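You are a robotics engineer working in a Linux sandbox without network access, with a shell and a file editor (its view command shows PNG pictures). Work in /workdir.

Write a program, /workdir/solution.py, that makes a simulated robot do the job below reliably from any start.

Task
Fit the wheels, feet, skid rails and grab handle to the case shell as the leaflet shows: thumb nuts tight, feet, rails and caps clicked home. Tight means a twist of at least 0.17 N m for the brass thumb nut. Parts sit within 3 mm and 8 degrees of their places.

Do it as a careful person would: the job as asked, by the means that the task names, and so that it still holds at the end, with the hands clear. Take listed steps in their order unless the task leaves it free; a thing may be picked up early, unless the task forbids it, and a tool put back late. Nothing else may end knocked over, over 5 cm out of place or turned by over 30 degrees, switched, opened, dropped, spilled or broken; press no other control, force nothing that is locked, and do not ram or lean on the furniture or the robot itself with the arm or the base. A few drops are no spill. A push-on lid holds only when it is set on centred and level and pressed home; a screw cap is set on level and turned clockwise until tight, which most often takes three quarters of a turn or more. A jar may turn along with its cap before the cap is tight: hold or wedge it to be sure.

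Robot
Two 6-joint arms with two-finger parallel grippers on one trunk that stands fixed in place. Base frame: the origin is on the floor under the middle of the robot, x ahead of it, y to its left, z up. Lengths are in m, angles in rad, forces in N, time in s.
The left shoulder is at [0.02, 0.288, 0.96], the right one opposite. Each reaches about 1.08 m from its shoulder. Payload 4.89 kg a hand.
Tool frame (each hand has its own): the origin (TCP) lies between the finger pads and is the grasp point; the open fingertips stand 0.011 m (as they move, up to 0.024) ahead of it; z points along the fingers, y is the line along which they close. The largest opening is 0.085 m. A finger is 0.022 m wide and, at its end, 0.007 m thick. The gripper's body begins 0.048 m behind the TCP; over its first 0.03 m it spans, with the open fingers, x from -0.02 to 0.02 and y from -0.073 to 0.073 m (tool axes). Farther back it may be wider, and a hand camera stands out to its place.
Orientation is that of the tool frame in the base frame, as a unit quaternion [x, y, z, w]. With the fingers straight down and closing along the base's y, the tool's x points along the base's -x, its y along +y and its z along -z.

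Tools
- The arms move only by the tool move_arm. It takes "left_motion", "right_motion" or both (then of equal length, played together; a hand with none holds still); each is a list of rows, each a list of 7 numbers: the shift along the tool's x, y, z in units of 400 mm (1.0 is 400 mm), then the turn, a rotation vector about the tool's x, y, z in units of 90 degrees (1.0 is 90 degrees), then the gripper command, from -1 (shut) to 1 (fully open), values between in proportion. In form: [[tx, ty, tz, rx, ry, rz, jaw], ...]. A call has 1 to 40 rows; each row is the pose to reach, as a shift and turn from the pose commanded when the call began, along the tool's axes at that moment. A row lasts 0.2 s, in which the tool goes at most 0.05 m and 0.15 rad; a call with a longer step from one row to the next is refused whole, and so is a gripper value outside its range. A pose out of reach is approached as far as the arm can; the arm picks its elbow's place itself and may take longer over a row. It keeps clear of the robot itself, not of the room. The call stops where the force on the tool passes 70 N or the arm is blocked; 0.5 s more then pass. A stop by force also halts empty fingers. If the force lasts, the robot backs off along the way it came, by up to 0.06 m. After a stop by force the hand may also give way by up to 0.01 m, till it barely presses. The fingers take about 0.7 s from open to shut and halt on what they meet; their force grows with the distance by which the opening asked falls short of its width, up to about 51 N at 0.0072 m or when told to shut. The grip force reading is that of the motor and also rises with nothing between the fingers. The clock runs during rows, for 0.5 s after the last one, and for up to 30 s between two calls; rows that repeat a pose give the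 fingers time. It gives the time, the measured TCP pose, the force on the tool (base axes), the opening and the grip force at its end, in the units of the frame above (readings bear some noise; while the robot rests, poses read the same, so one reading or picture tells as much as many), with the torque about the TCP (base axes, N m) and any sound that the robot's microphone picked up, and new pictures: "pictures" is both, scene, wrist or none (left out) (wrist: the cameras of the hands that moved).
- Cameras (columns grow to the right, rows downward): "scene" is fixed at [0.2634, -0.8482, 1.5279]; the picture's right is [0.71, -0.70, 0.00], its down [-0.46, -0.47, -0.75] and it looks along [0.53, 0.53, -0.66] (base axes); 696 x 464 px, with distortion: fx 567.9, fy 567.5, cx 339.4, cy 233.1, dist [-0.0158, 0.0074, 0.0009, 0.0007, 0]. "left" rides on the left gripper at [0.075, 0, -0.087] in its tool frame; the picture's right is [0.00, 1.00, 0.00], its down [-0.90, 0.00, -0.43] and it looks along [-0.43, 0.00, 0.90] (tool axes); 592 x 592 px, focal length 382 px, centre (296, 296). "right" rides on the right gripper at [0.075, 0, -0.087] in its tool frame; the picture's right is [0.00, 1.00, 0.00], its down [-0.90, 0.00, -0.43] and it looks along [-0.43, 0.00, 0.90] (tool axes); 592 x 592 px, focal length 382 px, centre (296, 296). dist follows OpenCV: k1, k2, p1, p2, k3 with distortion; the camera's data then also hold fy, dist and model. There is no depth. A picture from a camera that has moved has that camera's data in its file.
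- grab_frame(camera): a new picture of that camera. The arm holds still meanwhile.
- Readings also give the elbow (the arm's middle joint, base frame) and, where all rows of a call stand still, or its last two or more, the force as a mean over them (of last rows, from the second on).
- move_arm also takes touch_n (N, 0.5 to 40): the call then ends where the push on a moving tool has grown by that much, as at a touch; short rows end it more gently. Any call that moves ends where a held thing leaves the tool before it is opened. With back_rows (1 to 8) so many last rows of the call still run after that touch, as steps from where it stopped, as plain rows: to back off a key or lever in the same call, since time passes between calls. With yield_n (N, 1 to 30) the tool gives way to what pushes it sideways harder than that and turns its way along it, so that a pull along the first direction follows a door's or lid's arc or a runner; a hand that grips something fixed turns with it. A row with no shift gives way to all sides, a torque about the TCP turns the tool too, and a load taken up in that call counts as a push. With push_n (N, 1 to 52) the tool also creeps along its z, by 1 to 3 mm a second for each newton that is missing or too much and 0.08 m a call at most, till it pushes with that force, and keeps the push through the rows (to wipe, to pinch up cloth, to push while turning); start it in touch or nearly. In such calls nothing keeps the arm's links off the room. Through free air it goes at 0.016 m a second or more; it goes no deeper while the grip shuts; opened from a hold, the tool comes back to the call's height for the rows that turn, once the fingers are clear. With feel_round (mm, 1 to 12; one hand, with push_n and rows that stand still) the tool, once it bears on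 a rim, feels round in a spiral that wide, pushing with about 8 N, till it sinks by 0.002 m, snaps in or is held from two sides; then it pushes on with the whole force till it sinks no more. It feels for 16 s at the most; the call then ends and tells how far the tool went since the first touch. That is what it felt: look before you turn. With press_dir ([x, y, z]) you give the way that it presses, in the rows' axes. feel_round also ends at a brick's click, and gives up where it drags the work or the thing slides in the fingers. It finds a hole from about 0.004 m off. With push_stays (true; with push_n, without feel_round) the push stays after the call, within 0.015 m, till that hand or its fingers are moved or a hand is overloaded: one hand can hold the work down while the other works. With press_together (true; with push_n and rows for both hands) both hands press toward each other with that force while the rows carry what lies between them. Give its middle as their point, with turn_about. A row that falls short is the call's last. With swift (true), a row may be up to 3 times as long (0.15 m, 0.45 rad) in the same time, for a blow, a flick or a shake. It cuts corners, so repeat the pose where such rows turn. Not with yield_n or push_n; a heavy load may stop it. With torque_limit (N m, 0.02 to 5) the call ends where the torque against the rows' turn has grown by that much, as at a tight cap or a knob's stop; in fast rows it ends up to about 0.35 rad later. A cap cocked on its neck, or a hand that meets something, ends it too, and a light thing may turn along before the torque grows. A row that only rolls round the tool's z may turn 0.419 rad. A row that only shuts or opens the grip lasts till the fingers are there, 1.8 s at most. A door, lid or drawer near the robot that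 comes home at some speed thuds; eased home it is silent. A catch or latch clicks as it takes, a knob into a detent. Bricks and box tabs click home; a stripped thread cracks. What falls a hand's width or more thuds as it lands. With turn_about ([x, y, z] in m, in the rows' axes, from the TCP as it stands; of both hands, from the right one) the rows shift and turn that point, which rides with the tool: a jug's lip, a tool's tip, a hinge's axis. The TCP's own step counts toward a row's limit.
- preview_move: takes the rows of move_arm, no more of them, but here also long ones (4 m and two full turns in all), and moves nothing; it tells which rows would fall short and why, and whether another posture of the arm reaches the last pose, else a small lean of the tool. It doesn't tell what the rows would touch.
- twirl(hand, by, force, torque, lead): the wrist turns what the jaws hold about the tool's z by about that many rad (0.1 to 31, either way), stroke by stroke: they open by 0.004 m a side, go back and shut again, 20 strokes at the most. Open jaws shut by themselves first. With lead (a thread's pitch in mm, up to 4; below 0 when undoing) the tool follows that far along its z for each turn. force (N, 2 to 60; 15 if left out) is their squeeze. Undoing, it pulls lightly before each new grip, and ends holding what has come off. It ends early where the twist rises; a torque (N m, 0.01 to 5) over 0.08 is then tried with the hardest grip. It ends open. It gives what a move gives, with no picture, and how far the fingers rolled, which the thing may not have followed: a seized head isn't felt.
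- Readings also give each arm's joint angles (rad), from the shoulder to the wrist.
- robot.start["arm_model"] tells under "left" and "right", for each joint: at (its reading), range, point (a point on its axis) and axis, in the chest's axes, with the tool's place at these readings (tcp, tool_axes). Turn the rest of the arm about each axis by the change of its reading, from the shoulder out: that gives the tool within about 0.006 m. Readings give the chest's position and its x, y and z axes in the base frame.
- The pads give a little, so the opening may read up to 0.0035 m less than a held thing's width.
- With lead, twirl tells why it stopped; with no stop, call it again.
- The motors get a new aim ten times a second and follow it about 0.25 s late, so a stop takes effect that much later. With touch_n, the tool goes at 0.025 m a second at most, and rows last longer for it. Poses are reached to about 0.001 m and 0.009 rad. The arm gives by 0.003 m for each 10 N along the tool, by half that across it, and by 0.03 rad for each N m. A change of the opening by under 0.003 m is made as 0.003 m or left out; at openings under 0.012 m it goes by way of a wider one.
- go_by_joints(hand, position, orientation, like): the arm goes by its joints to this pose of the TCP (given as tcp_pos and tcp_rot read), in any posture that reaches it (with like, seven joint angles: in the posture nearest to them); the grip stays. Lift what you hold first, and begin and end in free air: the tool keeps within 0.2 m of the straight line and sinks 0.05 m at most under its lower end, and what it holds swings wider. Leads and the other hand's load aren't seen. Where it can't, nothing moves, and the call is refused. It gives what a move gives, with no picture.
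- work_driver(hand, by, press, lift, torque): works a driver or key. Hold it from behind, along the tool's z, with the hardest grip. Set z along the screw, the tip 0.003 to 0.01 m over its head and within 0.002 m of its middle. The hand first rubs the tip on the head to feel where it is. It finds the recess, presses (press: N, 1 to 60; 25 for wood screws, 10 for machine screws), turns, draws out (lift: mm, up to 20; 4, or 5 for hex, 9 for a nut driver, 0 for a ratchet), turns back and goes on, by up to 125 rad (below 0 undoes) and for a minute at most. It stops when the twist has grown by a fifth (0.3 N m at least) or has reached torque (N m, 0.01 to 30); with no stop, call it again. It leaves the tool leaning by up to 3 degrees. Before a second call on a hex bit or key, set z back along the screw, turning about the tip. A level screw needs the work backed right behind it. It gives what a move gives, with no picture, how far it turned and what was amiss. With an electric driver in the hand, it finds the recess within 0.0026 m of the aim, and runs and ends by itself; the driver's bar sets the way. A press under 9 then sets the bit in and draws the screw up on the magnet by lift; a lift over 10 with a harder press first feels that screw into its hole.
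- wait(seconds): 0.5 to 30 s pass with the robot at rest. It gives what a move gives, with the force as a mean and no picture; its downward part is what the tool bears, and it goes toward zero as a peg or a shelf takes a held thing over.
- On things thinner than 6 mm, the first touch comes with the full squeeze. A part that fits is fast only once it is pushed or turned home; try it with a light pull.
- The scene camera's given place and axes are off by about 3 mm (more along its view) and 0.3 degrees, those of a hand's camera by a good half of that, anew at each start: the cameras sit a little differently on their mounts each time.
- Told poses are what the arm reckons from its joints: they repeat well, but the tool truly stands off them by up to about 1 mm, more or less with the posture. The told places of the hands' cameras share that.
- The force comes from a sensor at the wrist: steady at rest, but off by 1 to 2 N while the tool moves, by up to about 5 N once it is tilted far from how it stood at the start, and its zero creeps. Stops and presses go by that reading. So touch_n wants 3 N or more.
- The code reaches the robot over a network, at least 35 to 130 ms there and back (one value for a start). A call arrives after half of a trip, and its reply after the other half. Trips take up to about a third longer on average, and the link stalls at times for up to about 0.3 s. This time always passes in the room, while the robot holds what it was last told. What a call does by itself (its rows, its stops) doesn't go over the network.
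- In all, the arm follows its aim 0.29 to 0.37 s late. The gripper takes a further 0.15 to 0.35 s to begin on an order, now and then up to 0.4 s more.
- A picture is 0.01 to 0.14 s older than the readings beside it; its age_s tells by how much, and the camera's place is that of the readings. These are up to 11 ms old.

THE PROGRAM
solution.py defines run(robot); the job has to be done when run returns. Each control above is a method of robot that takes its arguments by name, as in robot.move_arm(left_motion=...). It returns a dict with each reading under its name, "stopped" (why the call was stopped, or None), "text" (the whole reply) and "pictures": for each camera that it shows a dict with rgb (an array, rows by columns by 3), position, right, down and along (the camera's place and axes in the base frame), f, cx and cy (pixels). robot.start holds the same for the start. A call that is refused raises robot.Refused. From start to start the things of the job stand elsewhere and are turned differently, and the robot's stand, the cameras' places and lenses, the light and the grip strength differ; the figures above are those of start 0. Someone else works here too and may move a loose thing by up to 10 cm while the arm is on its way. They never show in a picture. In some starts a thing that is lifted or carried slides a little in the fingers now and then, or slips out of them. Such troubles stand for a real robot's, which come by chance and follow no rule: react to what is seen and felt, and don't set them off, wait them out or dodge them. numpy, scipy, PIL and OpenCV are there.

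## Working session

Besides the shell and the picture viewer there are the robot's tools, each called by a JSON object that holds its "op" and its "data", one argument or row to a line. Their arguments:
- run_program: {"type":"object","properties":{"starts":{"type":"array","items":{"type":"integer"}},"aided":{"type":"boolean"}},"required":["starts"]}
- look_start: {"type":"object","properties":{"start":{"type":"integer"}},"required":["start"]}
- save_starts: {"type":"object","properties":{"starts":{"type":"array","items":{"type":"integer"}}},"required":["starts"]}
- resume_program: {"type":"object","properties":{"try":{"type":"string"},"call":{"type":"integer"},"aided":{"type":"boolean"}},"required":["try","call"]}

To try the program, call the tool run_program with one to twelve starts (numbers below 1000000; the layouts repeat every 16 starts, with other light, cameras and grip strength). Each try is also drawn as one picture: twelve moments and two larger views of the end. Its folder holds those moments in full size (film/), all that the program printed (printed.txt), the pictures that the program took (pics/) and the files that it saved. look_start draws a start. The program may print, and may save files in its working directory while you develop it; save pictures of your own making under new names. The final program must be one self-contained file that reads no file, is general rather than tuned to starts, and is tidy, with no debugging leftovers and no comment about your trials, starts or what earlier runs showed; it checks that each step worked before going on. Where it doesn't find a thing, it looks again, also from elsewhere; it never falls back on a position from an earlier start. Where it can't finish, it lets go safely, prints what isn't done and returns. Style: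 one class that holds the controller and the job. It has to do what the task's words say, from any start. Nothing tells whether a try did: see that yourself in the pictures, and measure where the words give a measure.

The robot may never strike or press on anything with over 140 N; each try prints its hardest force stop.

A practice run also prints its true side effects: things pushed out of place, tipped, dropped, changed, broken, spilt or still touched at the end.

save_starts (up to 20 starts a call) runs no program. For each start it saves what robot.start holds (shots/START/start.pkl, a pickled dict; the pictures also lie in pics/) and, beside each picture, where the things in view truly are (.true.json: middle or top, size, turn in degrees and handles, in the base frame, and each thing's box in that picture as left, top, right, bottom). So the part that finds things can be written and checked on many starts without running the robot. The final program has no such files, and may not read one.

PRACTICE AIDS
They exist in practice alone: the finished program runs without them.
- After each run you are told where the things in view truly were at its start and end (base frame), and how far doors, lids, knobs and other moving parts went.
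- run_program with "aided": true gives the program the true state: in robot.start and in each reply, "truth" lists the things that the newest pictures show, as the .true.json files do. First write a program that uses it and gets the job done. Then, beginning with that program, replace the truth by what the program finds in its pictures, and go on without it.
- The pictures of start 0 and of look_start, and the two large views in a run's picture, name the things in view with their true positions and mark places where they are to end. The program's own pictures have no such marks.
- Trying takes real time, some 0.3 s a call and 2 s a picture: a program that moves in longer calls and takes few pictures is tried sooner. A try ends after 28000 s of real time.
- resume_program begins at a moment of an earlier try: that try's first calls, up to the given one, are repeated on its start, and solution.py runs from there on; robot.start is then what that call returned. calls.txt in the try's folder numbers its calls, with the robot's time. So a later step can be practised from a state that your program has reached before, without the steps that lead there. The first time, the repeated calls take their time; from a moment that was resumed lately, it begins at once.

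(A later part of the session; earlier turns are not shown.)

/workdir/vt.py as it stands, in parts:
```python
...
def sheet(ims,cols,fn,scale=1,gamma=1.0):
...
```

```bash
cd /workdir && ls -la . src runs v | head -120 && cat base.py && cat src/a_geo.py
```

```text
.:
total 68
drwxr-xr-x  8 agent agent 4096 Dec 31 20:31 .
drwxr-xr-x 22 root  root  4096 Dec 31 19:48 ..
-rw-r--r--  1 agent agent 2053 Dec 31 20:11 base.py
-rw-r--r--  1 agent agent  746 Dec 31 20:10 kin_test.py
-rw-r--r--  1 agent agent 4727 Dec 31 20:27 meas.py
-rw-r--r--  1 agent agent  659 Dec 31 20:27 o0.txt
drwxr-xr-x  2 agent agent 4096 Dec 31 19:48 pics
drwxr-xr-x 10 agent agent 4096 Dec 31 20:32 runs
drwxr-xr-x 18 agent agent 4096 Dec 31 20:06 shots
-rw-r--r--  1 agent agent 2791 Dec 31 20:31 solution.py
drwxr-xr-x  2 agent agent 4096 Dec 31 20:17 src
drwxr-xr-x  3 agent agent 4096 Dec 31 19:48 start0
-rw-r--r--  1 agent agent 3123 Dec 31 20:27 t.py
drwxr-xr-x  2 agent agent 4096 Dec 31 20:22 v
-rw-r--r--  1 agent agent  650 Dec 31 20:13 vt.py

runs:
total 40
drwxr-xr-x 10 agent agent 4096 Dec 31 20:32 .
drwxr-xr-x  8 agent agent 4096 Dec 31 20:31 ..
drwxr-xr-x  3 agent agent 4096 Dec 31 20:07 002_start1
drwxr-xr-x  4 agent agent 4096 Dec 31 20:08 003_start0
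drwxr-xr-x  4 agent agent 4096 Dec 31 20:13 004_start0
drwxr-xr-x  4 agent agent 4096 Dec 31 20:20 005_start3
drwxr-xr-x  4 agent agent 4096 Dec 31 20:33 006_start16
drwxr-xr-x  4 agent agent 4096 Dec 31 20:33 006_start17
drwxr-xr-x  4 agent agent 4096 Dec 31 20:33 006_start18
drwxr-xr-x  4 agent agent 4096 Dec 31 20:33 006_start19

src:
total 16
drwxr-xr-x 2 agent agent 4096 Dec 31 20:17 .
drwxr-xr-x 8 agent agent 4096 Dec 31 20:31 ..
-rw-r--r-- 1 agent agent 7986 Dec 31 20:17 a_geo.py

v:
total 15076
drwxr-xr-x 2 agent agent    4096 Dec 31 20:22 .
drwxr-xr-x 8 agent agent    4096 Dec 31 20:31 ..
-rw-r--r-- 1 agent agent 1404379 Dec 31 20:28 a.png
-rw-r--r-- 1 agent agent 1863517 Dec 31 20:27 a0.png
-rw-r--r-- 1 agent agent 1937788 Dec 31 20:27 a3.png
-rw-r--r-- 1 agent agent 2155069 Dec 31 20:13 b.png
-rw-r--r-- 1 agent agent  602525 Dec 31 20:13 c.png
-rw-r--r-- 1 agent agent 1735555 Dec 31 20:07 sc0.png
-rw-r--r-- 1 agent agent 1977644 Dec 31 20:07 sc1.png
-rw-r--r-- 1 agent agent 1945377 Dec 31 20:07 sc2.png
-rw-r--r-- 1 agent agent 1791970 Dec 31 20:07 sc3.png
import numpy as np, cv2, math, pickle
from scipy.spatial.transform import Rotation as Rot

def down(yaw, pitch=0.0):
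    """fingers down; yaw 0: closing along base y; pitch>0 leans fingers toward tool -x"""
    R0=np.array([[-1,0,0],[0,1,0],[0,0,-1.]])
    return Rot.from_euler('z',yaw).as_matrix()@R0@Rot.from_euler('y',-pitch).as_matrix()

class Bot:
    def __init__(s, robot):
        s.r=robot; s.last=robot.start
        s.cmd={h:s.pose(h) for h in ('left','right')}
        s.jaw={h:1.0 for h in ('left','right')}
    def pose(s,h):
        return np.array(s.last[h+'_tcp_pos']), Rot.from_quat(s.last[h+'_tcp_rot']).as_matrix()
    def go(s,h,p,R=None,jaw=None,step=0.045,**kw):
        p0,R0=s.pose(h)
        if R is None: R=R0
        if jaw is not None: s.jaw[h]=jaw
        d=R0.T@(np.array(p)-p0); rv=Rot.from_matrix(R0.T@R).as_rotvec()
        n=int(max(1,math.ceil(np.linalg.norm(d)/step),math.ceil(np.linalg.norm(rv)/0.14)))
        rows=[list(d*k/n/0.4)+list(rv*k/n/(np.pi/2))+[s.jaw[h]] for k in range(1,n+1)]
        s.last=s.r.move_arm(**{h+'_motion':rows},**kw)
        return s.last

def ik(hand,p,R):
    p=np.array(p,float)-[0,0,0.96]
    if hand=='left':
        M=np.diag([1,-1,1.]); p=M@p; R=M@R@M
    z=R[:,2]; w=p-0.242*z-[0.06,-0.42,0]
    rho=math.hypot(w[0],w[1])
    if rho<0.2: return None
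    q1=math.atan2(w[1],w[0])-math.asin(0.134/rho)
    r=np.array([math.cos(q1),math.sin(q1),0]); n=np.array([-r[1],r[0],0])
    u=np.cross(z,n); s5=np.linalg.norm(u); u/=s5
    q5=math.atan2(s5,z@n)
    c=w-0.1*u; a,b=c@r,c[2]; L=math.hypot(a,b)
    k=(L*L-0.425**2-0.392**2)/(2*0.425*0.392)
    if abs(k)>1: return None
    q3=math.acos(k); q2=math.atan2(a,b)-math.atan2(0.392*math.sin(q3),0.425+0.392*k)
    q4=q2+q3-math.atan2(-u[2],u@r)
    q6=math.atan2(np.cross(-u,R[:,0])@z,-u@R[:,0])
    return np.array([q1,q2,q3,q4,q5,q6])

def view_pose(pt,dist,R,row=230):
    d=np.array([-0.43,0,0.903])+np.array([-0.903,0,-0.43])*(row-296)/382
    d/=np.linalg.norm(d)
    return np.array(pt)-R@(np.array([0.075,0,-0.087])+dist*d)
import math
from types import SimpleNamespace as Record

import cv2
import numpy as np
from scipy.spatial import ConvexHull
from scipy.spatial.transform import Rotation

MM = 0.001
EX, EY, EZ = np.eye(3)


# ---------------------------------------------------------------- poses

def frame(position=(0, 0, 0), axes=None):
    pose = np.eye(4)
    pose[:3, 3] = position
    if axes is not None:
        pose[:3, :3] = axes
    return pose


def turn(vector):
    return cv2.Rodrigues(np.asarray(vector, float))[0]


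def turn_vector(axes):
    return Rotation.from_matrix(axes).as_rotvec()


def inverse(pose):
    return frame(-pose[:3, :3].T @ pose[:3, 3], pose[:3, :3].T)


def apply(pose, points):
    return np.asarray(points) @ pose[:3, :3].T + pose[:3, 3]


def shifted(pose, shift):
    return frame(pose[:3, 3] + shift, pose[:3, :3])


def turned(pose, vector, centre):
    """The pose turned about a point."""
    spin = turn(vector)
    return frame(centre + spin @ (pose[:3, 3] - centre), spin @ pose[:3, :3])


def unit(vector):
    return vector / np.linalg.norm(vector, axis=-1, keepdims=True)


# ---------------------------------------------------------------- shapes (given in mm)

def box(x0, x1, y0, y1, z0, z1):
    return np.array([(x, y, z) for x in (x0, x1) for y in (y0, y1) for z in (z0, z1)], float)


def ring(radius, z, x=0, y=0, sides=40):
    angle = np.arange(sides) * 2 * np.pi / sides
    return np.c_[x + radius * np.cos(angle), y + radius * np.sin(angle), np.full(sides, z)]


def lathe(profile, x=0, y=0, sides=40):
    return np.vstack([ring(radius, z, x, y, sides) for radius, z in profile])


def rectangle(x0, x1, y0, y1, z):
    return np.array([(x0, y0, z), (x1, y0, z), (x1, y1, z), (x0, y1, z)], float)


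def rounded(half_x, half_y, corner, z0, z1, fillet):
    """A block with round corners and a round top edge."""
    levels = [(corner, z0)] + [(corner - fillet * (1 - math.cos(a)) + 0.01, z1 - fillet * (1 - math.sin(a)))
                               for a in np.linspace(0, np.pi / 2, 7)]
    return np.vstack([lathe(levels, sx * (half_x - corner), sy * (half_y - corner), 32)
                      for sx in (-1, 1) for sy in (-1, 1)])


def depth_in(planes, points):
    """How far points lie outside a convex solid; below zero inside."""
    return (points @ planes[:, :3].T + planes[:, 3]).max(-1)


def shape(solids, marks=(), step=1.5):
    """A body of convex solids, with sample points on its edges and on the marks on its faces."""
    hulls = [ConvexHull(points * MM) for points in solids]
    planes = [np.unique(hull.equations.round(7), axis=0) for hull in hulls]
    samples = []

    def sample(a, b, face_a, face_b, sharp):
        count = max(1, round(np.linalg.norm(b - a) / (step * MM)))
        along = (np.arange(count)[:, None] + 0.5) / count
        weight = np.linalg.norm(b - a) / count / (step * MM)
        return np.c_[a + along * (b - a), np.tile(np.r_[unit(b - a), face_a, face_b, sharp, weight], (count, 1))]

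    for index, hull in enumerate(hulls):
        own = []
        for face, (corners, neighbours) in enumerate(zip(hull.simplices, hull.neighbors)):
            for k, other in enumerate(neighbours):
                bend = hull.equations[face, :3] @ hull.equations[other, :3]
                if other > face and bend < 0.99999:
                    a, b = hull.points[np.delete(corners, k)]
                    own.append(sample(a, b, hull.equations[face, :3], hull.equations[other, :3], bend < 0.85))
        own = np.vstack(own)
        for other, faces in enumerate(planes):
            if other != index:
                own = own[depth_in(faces, own[:, :3]) > 0.05 * MM]
        samples.append(own)
    for line, normal in marks:
        samples += [sample(a * MM, b * MM, normal, normal, True) for a, b in zip(line, np.roll(line, 1, 0))]
    samples = np.vstack(samples)
    corners = [hull.points[hull.vertices] for hull in hulls]
    middles = [(c.min(0) + c.max(0)) / 2 for c in corners]
    return Record(planes=planes, corners=corners, middles=middles,
                  radii=[np.linalg.norm(c - m, axis=1).max() for c, m in zip(corners, middles)],
                  points=samples[:, :3], tangents=samples[:, 3:6], face_a=samples[:, 6:9], face_b=samples[:, 9:12],
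                  sharp=samples[:, 12] > 0, weights=samples[:, 13])


def hidden(points, eye, body, pose, margin=-0.15 * MM):
    """Which points the body hides from the eye."""
    back = inverse(pose)
    points, eye = apply(back, points), apply(back, eye)
    rays = points - eye
    lengths = np.linalg.norm(rays, axis=1)
    result = np.zeros(len(points), bool)
    for planes, middle, radius in zip(body.planes, body.middles, body.radii):
        closest = np.clip(rays @ (middle - eye) / lengths ** 2, 0, 1)
        near = np.flatnonzero((np.linalg.norm(eye + closest[:, None] * rays - middle, axis=1) < radius + abs(margin))
                              & ~result)
        if len(near):
            start = planes[:, :3] @ eye + planes[:, 3] - margin
            slope = rays[near] @ planes[:, :3].T
            crossing = -start / np.where(np.abs(slope) < 1e-12, 1e-12, slope)
            enter = np.where(slope < 0, crossing, 0).max(1)
            leave = np.where(slope >= 0, crossing, 1).min(1)
            result[near] = enter < np.minimum(leave, 1)
    return result


# ---------------------------------------------------------------- pictures

def project(view, points):
    local = apply(inverse(view.pose), points)
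    return view.centre + view.f * local[..., :2] / np.maximum(local[..., 2:], 0.01)


def pixels_at(image, where):
    where = np.asarray(where, np.float32)
    return cv2.remap(image, where[..., 0], where[..., 1], cv2.INTER_LINEAR, borderMode=cv2.BORDER_REPLICATE)


def visible_edges(view, body, pose, others=(), limit=900):
    """The body's edge samples that the view shows: indices, pixels and normals in the picture."""
    eye = view.pose[:3, 3]
    sight = unit(apply(inverse(pose), eye) - body.points)
    a, b = (sight * body.face_a).sum(1), (sight * body.face_b).sum(1)
    index = np.flatnonzero((a * b < 0) | body.sharp & (np.minimum(a, b) > 0.12))
    points = apply(pose, body.points[index])
    where = project(view, points)
    keep = ((points - eye) @ view.pose[:3, 2] > 0.03) & (where > 6).all(1) & (where < len(view.image) - 7).all(1)
    index, points = index[keep], points[keep]
    stride = len(index) // limit + 1
    index, points = index[::stride], points[::stride]
    keep = ~hidden(points, eye, body, pose)
    for other, other_pose, margin in others:
        keep[keep] = ~hidden(points[keep], eye, other, other_pose, margin)
    index, points = index[keep], points[keep]
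    where = project(view, points)
    along = project(view, points + body.tangents[index] @ pose[:3, :3].T * 0.1 * MM) - where
    normals = unit(np.c_[-along[:, 1], along[:, 0]] + 1e-9)
    return index, where, normals


def edge_profiles(view, where, normals, reach):
    """Edge strength at every half pixel along each normal."""
    offsets = np.arange(-reach - 1, reach + 1.1, 0.5)
    line = where[:, None] + normals[:, None] * offsets[:, None]
    side = normals[:, None, ::-1] * [1.0, -1.0]
    colour = sum(pixels_at(view.image, line + k * side) for k in (-1, 0, 1)) / 3
    return offsets[2:-2], np.linalg.norm(colour[:, 4:] - colour[:, :-4], axis=2)


def nearest_edges(offsets, strength, spread):
    """For each profile the offset and strength of the best edge near its middle."""
    inner = strength[:, 1:-1]
    peaks = (inner >= strength[:, :-2]) & (inner > strength[:, 2:])
    merit = np.where(peaks, np.sqrt(inner), 0) * np.exp(-0.5 * (offsets[1:-1] / spread) ** 2)
    best = merit.argmax(1) + 1
    rows = np.arange(len(best))
    low, peak, high = (strength[rows, best + k] for k in (-1, 0, 1))
    fine = 0.25 * (low - high) / np.minimum(low - 2 * peak + high, -1e-6)
    return offsets[best] + np.clip(fine, -0.25, 0.25), np.where(merit.max(1) > 0, peak, 0)
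```

```bash
cd /workdir && cat meas.py vt.py solution.py
```

```text
import os; os.environ['OPENBLAS_NUM_THREADS']='1'
exec(open('src/a_geo.py').read())
import pickle
from vt import sheet
from scipy.spatial import cKDTree
np.set_printoptions(precision=2,suppress=True,linewidth=150)
def project(view, points):
    local = apply(inverse(view.pose), points)
    x=local[..., :2] / np.maximum(local[..., 2:], 0.01)
    return view.centre + view.f * x*(1+LENS[0]+LENS[1]*np.minimum((x*x).sum(-1,keepdims=True),1.5))
GAM=1.0; LENS=np.zeros(2); LENSFREE=[1e-7,1e-7]
def mkview(c):
    R=np.array([c['right'],c['down'],c['along']]).T; u,_,vt=np.linalg.svd(R)
    return Record(pose=frame(c['position'],u@vt),f=c['f'],centre=np.array([c['cx']-.5,c['cy']-.5]),rgb=c['rgb'],image=(255*(c['rgb']/255.)**GAM).astype(np.float32))
def overlay(view,items,scale=3,box=None,gamma=0.7):
    W=np.vstack([w for w in items])
    if box is None:
        lo=np.maximum(W.min(0)-15,0).astype(int);hi=np.minimum(W.max(0)+15,592).astype(int)
    else: lo,hi=np.array(box[:2]),np.array(box[2:])
    im=(255*(view.rgb[lo[1]:hi[1],lo[0]:hi[0]]/255.)**gamma).astype(np.uint8)
    im=cv2.resize(im,None,fx=scale,fy=scale,interpolation=cv2.INTER_CUBIC)
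    for w in W:
        p=((w-lo+.5)*scale-.5).round().astype(int)
        if 0<=p[0]<im.shape[1] and 0<=p[1]<im.shape[0]: im[p[1]:p[1]+2,p[0]:p[0]+2]=(0,255,0)
    return im
def measure(build,par,free,views,pose,dofs,rounds=(6,4,3,2,2,1.5,1.5),camfree=(0.0003,0.0005),mount=None,mountfree=(0.002,0.003),occ=lambda v:(), fingers=True):
    """par: dict of mm; free: names; dofs: list of 6-vectors on the pose; each view gets own small camera correction"""
    par=dict(par)
    mount=np.zeros(6) if mount is None else np.array(mount,float); m0=mount.copy()
    cams=[np.zeros(6) for v in views]; base=[v.pose.copy() for v in views]
    for v in views: v.pose=v.pose@frame(mount[:3],turn(mount[3:]))
    for reach in rounds:
        body=build(**par); alt=[build(**{**par,k:par[k]+0.2}) for k in free]
        nf=len(free);nd=len(dofs);N=nf+nd+6*len(views)+8;H=np.zeros((N,N));g=np.zeros(N);res=[]
        for vi,v in enumerate(views):
            idx,w,n=visible_edges(v,body,pose,occ(v),limit=3000)
            if fingers:
                k=w[:,1]<350; idx,w,n=idx[k],w[k],n[k]
            if len(idx)<5: continue
            o,s=edge_profiles(v,w,n,int(reach*1.5+1)); d,st=nearest_edges(o,s,reach)
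            P=apply(pose,body.points[idx]); J=np.zeros((len(idx),N))
            for k,b in enumerate(alt):
                i2,w2,n2=visible_edges(v,b,pose,(),limit=30000)
                tr=cKDTree(np.c_[w2,6*n2[:,0]**2,6*n2[:,0]*n2[:,1]]); dd,j=tr.query(np.c_[w,6*n[:,0]**2,6*n[:,0]*n[:,1]])
                J[:,k]=np.clip(((w2[j]-w)*n).sum(1)/0.2,-4,4)*(dd<4)
            for k,df in enumerate(dofs):
                df=np.array(df,float); dP=df[:3]+np.cross(df[3:],P-pose[:3,3])
                J[:,nf+k]=((project(v,P+dP*1e-5)-w)*n).sum(1)/1e-5
            for k,df in enumerate(np.eye(6)):
                dP=-(df[:3]+np.cross(df[3:],P-v.pose[:3,3]))
                J[:,nf+nd+6*vi+k]=((project(v,P+dP*1e-5)-w)*n).sum(1)/1e-5
            Jc=J[:,nf+nd+6*vi:nf+nd+6*vi+6]; J[:,-6:-3]=Jc[:,:3]@v.pose[:3,:3]; J[:,-3:]=Jc[:,3:]@v.pose[:3,:3]
            xx=w-v.centre; J[:,-8]=(xx*n).sum(1); J[:,-7]=J[:,-8]*(xx*xx).sum(1)/v.f**2
            wt=np.clip(st/25,0,1)**2*body.weights[idx]/(1+(d/(0.35*reach))**2)**2
            H+=J.T@(J*wt[:,None]);g+=J.T@(wt*d);res.append(d[st>15])
        for k in range(nf): H[k,k]+=0.3
        for k in range(nd): H[nf+k,nf+k]+=10
        for vi in range(len(views)):
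            for k in range(6):
                j=nf+nd+6*vi+k; lam=1/camfree[k//3]**2; H[j,j]+=lam; g[j]-=lam*cams[vi][k]
        for k in range(6):
            lam=1/mountfree[k//3]**2; H[k-6,k-6]+=lam; g[k-6]-=lam*(mount[k]-m0[k])
        H[-8,-8]+=1/LENSFREE[0]**2;H[-7,-7]+=1/LENSFREE[1]**2
        x=np.linalg.solve(H,g); mount+=x[-6:]; LENS[:]+=x[-8:-6]
        for k,name in enumerate(free): par[name]+=x[k]
        df=x[nf:nf+nd]@np.array(dofs,float); pose=shifted(turned(pose,df[3:],pose[:3,3]),df[:3])
        for vi,v in enumerate(views):
            cams[vi]+=x[nf+nd+6*vi:nf+nd+6*vi+6]; v.pose=shifted(turned(base[vi],cams[vi][3:],base[vi][:3,3]),cams[vi][:3])@frame(mount[:3],turn(mount[3:]))
    res=np.concatenate(res)
    print('median',np.median(np.abs(res)).round(3),{k:round(float(v),2) for k,v in par.items()},'\n pose',pose[:3,3]*1000,np.degrees(turn_vector(pose[:3,:3])))
    print(' mount',mount*1000,'lens',LENS*1000)
    body=build(**par)
    return par,pose,[overlay(v,[visible_edges(v,body,pose,occ(v),3000)[1]],2) for v in views],cams
I6=np.eye(6); FLAT=[I6[0],I6[1],I6[2],I6[5]]
def yawp(p,deg): return frame(p,turn(EZ*math.radians(deg)))
import cv2,numpy as np,pickle
def sheet(ims,cols,fn,scale=1,gamma=1.0):
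    out=[]
    for k,i in enumerate(ims):
        i=np.ascontiguousarray(i)
        if gamma!=1: i=(255*(i/255.)**gamma).astype(np.uint8)
        if scale!=1: i=cv2.resize(i,None,fx=scale,fy=scale,interpolation=cv2.INTER_CUBIC if scale>1 else cv2.INTER_AREA)
        out.append(i)
    H=max(i.shape[0] for i in out);W=max(i.shape[1] for i in out)
    out=[np.pad(i,((0,H-i.shape[0]),(0,W-i.shape[1]),(0,0))) for i in out]
    while len(out)%cols: out.append(out[0]*0)
    im=np.vstack([np.hstack(out[r:r+cols]) for r in range(0,len(out),cols)])
    cv2.imwrite(fn,im[:,:,::-1])
import numpy as np, cv2, math, pickle
from scipy.spatial.transform import Rotation as Rot

def down(yaw, pitch=0.0):
    """fingers down; yaw 0: closing along base y; pitch>0 leans fingers toward tool -x"""
    R0=np.array([[-1,0,0],[0,1,0],[0,0,-1.]])
    return Rot.from_euler('z',yaw).as_matrix()@R0@Rot.from_euler('y',-pitch).as_matrix()

class Bot:
    def __init__(s, robot):
        s.r=robot; s.last=robot.start
        s.cmd={h:s.pose(h) for h in ('left','right')}
        s.jaw={h:1.0 for h in ('left','right')}
    def pose(s,h):
        return np.array(s.last[h+'_tcp_pos']), Rot.from_quat(s.last[h+'_tcp_rot']).as_matrix()
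    def go(s,h,p,R=None,jaw=None,step=0.045,**kw):
        p0,R0=s.pose(h)
        if R is None: R=R0
        if jaw is not None: s.jaw[h]=jaw
        d=R0.T@(np.array(p)-p0); rv=Rot.from_matrix(R0.T@R).as_rotvec()
        n=int(max(1,math.ceil(np.linalg.norm(d)/step),math.ceil(np.linalg.norm(rv)/0.14)))
        rows=[list(d*k/n/0.4)+list(rv*k/n/(np.pi/2))+[s.jaw[h]] for k in range(1,n+1)]
        s.last=s.r.move_arm(**{h+'_motion':rows},**kw)
        return s.last

def ik(hand,p,R):
    p=np.array(p,float)-[0,0,0.96]
    if hand=='left':
        M=np.diag([1,-1,1.]); p=M@p; R=M@R@M
    z=R[:,2]; w=p-0.242*z-[0.06,-0.42,0]
    rho=math.hypot(w[0],w[1])
    if rho<0.2: return None
    q1=math.atan2(w[1],w[0])-math.asin(0.134/rho)
    r=np.array([math.cos(q1),math.sin(q1),0]); n=np.array([-r[1],r[0],0])
    u=np.cross(z,n); s5=np.linalg.norm(u); u/=s5
    q5=math.atan2(s5,z@n)
    c=w-0.1*u; a,b=c@r,c[2]; L=math.hypot(a,b)
    k=(L*L-0.425**2-0.392**2)/(2*0.425*0.392)
    if abs(k)>1: return None
    q3=math.acos(k); q2=math.atan2(a,b)-math.atan2(0.392*math.sin(q3),0.425+0.392*k)
    q4=q2+q3-math.atan2(-u[2],u@r)
    q6=math.atan2(np.cross(-u,R[:,0])@z,-u@R[:,0])
    return np.array([q1,q2,q3,q4,q5,q6])

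def view_pose(pt,dist,R,row=230):
    d=np.array([-0.43,0,0.903])+np.array([-0.903,0,-0.43])*(row-296)/382
    d/=np.linalg.norm(d)
    return np.array(pt)-R@(np.array([0.075,0,-0.087])+dist*d)
def run(robot):
    np.set_printoptions(precision=4,suppress=True)
    b=Bot(robot)
    log=[]
    def snap(h,name,p,R):
        b.go(h,p,R)
        r=b.last=robot.move_arm(**{h+'_motion':[[0,0,0,0,0,0,b.jaw[h]]]},pictures='wrist')
        log.append((name,h,r['pictures'][h],b.pose(h),r.get('truth'),r[h+'_opening']))
    b.go('left',[0.5,0.5,1.05],down(0))
    for h,views in (('right',[(0.73,-0.08,0),(0.8,-0.1,0.25),(0.83,-0.35,0.25),(0.73,-0.35,0),(0.73,-0.62,0),(0.82,-0.6,0.25)]),('left',[(0.73,0.4,0),(0.83,0.38,0.25),(0.8,0.12,0.25),(0.73,0.12,0)])):
        for x,y,pitch in views: snap(h,'survey',[x,y,1.05],down(0,pitch))
        b.go(h,[0.5,0.5 if h=='left' else -0.5,1.05],down(0))
    pickle.dump(log,open('log.pkl','wb'))
```

```bash
cd /workdir && cat > t.py <<'E'
import pickle,sys
from vt import sheet
for s in (16,17):
    log=pickle.load(open(f'runs/006_start{s}/log.pkl','rb'))
    sheet([e[2]['rgb'] for e in log],4,f'v/s{s}.png',0.8)
    for t in log[0][4]: print(t)
    print({k:(v if k!='rgb' else 0) for k,v in log[0][2].items()})
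E
python t.py | cut -c1-400
```

```text
{'name': 'teal case shell', 'centre': [0.907, -0.183, 0.785], 'size': [0.34, 0.204, 0.091], 'yaw': -93.0, 'tilt': 0, 'foot_top_z': [0.74, 0.83]}
{'name': 'black wheel housing', 'centre': [0.708, 0.015, 0.759], 'size': [0.04, 0.132, 0.039], 'yaw': -161.0, 'tilt': 0, 'foot_top_z': [0.74, 0.779]}
{'name': 'orange case wheel', 'centre': [0.957, -0.427, 0.78], 'size': [0.064, 0.064, 0.038], 'yaw': 172.0, 'tilt': 90, 'foot_top_z': [0.746, 0.814]}
{'name': 'grey axle keeper', 'centre': [0.959, 0.15, 0.759], 'size': [0.04, 0.132, 0.005], 'yaw': -99.0, 'tilt': 0, 'foot_top_z': [0.757, 0.762]}
{'name': 'black wheel housing', 'centre': [0.716, 0.251, 0.759], 'size': [0.04, 0.132, 0.039], 'yaw': 113.0, 'tilt': 0, 'foot_top_z': [0.74, 0.779]}
{'name': 'orange case wheel', 'centre': [0.945, -0.516, 0.78], 'size': [0.064, 0.064, 0.038], 'yaw': 172.0, 'tilt': 90, 'foot_top_z': [0.746, 0.814]}
{'name': 'grey axle keeper', 'centre': [0.945, 0.062, 0.759], 'size': [0.04, 0.132, 0.005], 'yaw': -99.0, 'tilt': 0, 'foot_top_z': [0.757, 0.762]}
{'name': 'black grab handle', 'centre': [0.667, -0.395, 0.757], 'size': [0.134, 0.024, 0.034], 'yaw': -97.0, 'tilt': 0, 'foot_top_z': [0.74, 0.774]}
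{'name': 'black case foot', 'centre': [0.75, -0.462, 0.754], 'size': [0.03, 0.03, 0.066], 'yaw': -80.0, 'tilt': 93, 'foot_top_z': [0.737, 0.771]}
{'name': 'grey skid rail', 'centre': [0.99, 0.239, 0.748], 'size': [0.016, 0.12, 0.016], 'yaw': 81.0, 'tilt': 0, 'foot_top_z': [0.74, 0.756]}
{'name': 'red handle cap', 'centre': [0.679, -0.255, 0.747], 'size': [0.018, 0.018, 0.015], 'yaw': 143.0, 'tilt': 0, 'foot_top_z': [0.74, 0.755]}
{'name': 'black case foot', 'centre': [0.909, -0.697, 0.754], 'size': [0.03, 0.03, 0.066], 'yaw': -151.0, 'tilt': 93, 'foot_top_z': [0.737, 0.771]}
{'name': 'grey skid rail', 'centre': [0.773, 0.353, 0.748], 'size': [0.016, 0.12, 0.016], 'yaw': -128.0, 'tilt': 0, 'foot_top_z': [0.74, 0.756]}
{'name': 'red handle cap', 'centre': [0.815, -0.414, 0.747], 'size': [0.018, 0.018, 0.015], 'yaw': 22.0, 'tilt': 0, 'foot_top_z': [0.74, 0.755]}
{'name': 'brass thumb nut', 'centre': [0.681, -0.161, 0.746], 'size': [0.025, 0.024, 0.012], 'yaw': -82.0, 'tilt': 0, 'foot_top_z': [0.74, 0.752]}
{'name': 'brass thumb nut', 'centre': [0.861, -0.569, 0.746], 'size': [0.025, 0.024, 0.012], 'yaw': -159.0, 'tilt': 0, 'foot_top_z': [0.74, 0.752]}
{'position': array([ 0.6548, -0.0805,  1.1367]), 'right': array([6.e-04, 1.e+00, 0.e+00]), 'down': array([ 9.036e-01, -6.000e-04,  4.285e-01]), 'along': array([ 4.285e-01, -2.000e-04, -9.036e-01]), 'f': 382.3, 'cx': 296.0, 'cy': 296.0, 'age_s': 0.048, 'rgb': 0}
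{'name': 'teal case shell', 'centre': [0.827, -0.063, 0.785], 'size': [0.34, 0.204, 0.091], 'yaw': 86.0, 'tilt': 0, 'foot_top_z': [0.74, 0.83]}
{'name': 'black wheel housing', 'centre': [0.799, 0.168, 0.759], 'size': [0.04, 0.132, 0.039], 'yaw': 93.0, 'tilt': 0, 'foot_top_z': [0.74, 0.779]}
{'name': 'orange case wheel', 'centre': [0.968, -0.313, 0.78], 'size': [0.064, 0.064, 0.038], 'yaw': 166.0, 'tilt': 90, 'foot_top_z': [0.746, 0.814]}
{'name': 'grey axle keeper', 'centre': [0.954, 0.268, 0.759], 'size': [0.04, 0.132, 0.005], 'yaw': -90.0, 'tilt': 0, 'foot_top_z': [0.757, 0.762]}
{'name': 'black wheel housing', 'centre': [0.771, 0.267, 0.759], 'size': [0.04, 0.132, 0.039], 'yaw': -98.0, 'tilt': 0, 'foot_top_z': [0.74, 0.779]}
{'name': 'orange case wheel', 'centre': [0.946, -0.401, 0.78], 'size': [0.064, 0.064, 0.038], 'yaw': 166.0, 'tilt': 90, 'foot_top_z': [0.746, 0.814]}
{'name': 'grey axle keeper', 'centre': [0.954, 0.178, 0.759], 'size': [0.04, 0.132, 0.005], 'yaw': -90.0, 'tilt': 0, 'foot_top_z': [0.757, 0.762]}
{'name': 'black grab handle', 'centre': [0.725, -0.356, 0.757], 'size': [0.134, 0.024, 0.034], 'yaw': -82.0, 'tilt': 0, 'foot_top_z': [0.74, 0.774]}
{'name': 'black case foot', 'centre': [0.827, -0.287, 0.754], 'size': [0.03, 0.03, 0.066], 'yaw': -162.0, 'tilt': 93, 'foot_top_z': [0.737, 0.771]}
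{'name': 'grey skid rail', 'centre': [1.019, 0.386, 0.748], 'size': [0.016, 0.12, 0.016], 'yaw': 72.0, 'tilt': 0, 'foot_top_z': [0.74, 0.756]}
{'name': 'red handle cap', 'centre': [0.961, -0.514, 0.747], 'size': [0.018, 0.018, 0.015], 'yaw': -10.0, 'tilt': 0, 'foot_top_z': [0.74, 0.755]}
{'name': 'black case foot', 'centre': [0.844, -0.361, 0.754], 'size': [0.03, 0.03, 0.066], 'yaw': 142.0, 'tilt': 93, 'foot_top_z': [0.737, 0.771]}
{'name': 'grey skid rail', 'centre': [0.844, 0.442, 0.748], 'size': [0.016, 0.12, 0.016], 'yaw': 97.0, 'tilt': 0, 'foot_top_z': [0.74, 0.756]}
{'name': 'red handle cap', 'centre': [0.826, -0.42, 0.747], 'size': [0.018, 0.018, 0.015], 'yaw': -164.0, 'tilt': 0, 'foot_top_z': [0.74, 0.755]}
{'name': 'brass thumb nut', 'centre': [1.096, -0.429, 0.746], 'size': [0.025, 0.024, 0.012], 'yaw': 162.0, 'tilt': 0, 'foot_top_z': [0.74, 0.752]}
{'name': 'brass thumb nut', 'centre': [0.869, -0.445, 0.746], 'size': [0.025, 0.024, 0.012], 'yaw': -91.0, 'tilt': 0, 'foot_top_z': [0.74, 0.752]}
{'position': array([ 0.6545, -0.0807,  1.137 ]), 'right': array([-1.6e-03,  1.0e+00, -3.0e-04]), 'down': array([0.9017, 0.0015, 0.4323]), 'along': array([ 4.323e-01,  5.000e-04, -9.017e-01]), 'f': 382.3, 'cx': 296.0, 'cy': 296.0, 'age_s': 0.045, 'rgb': 0}
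```

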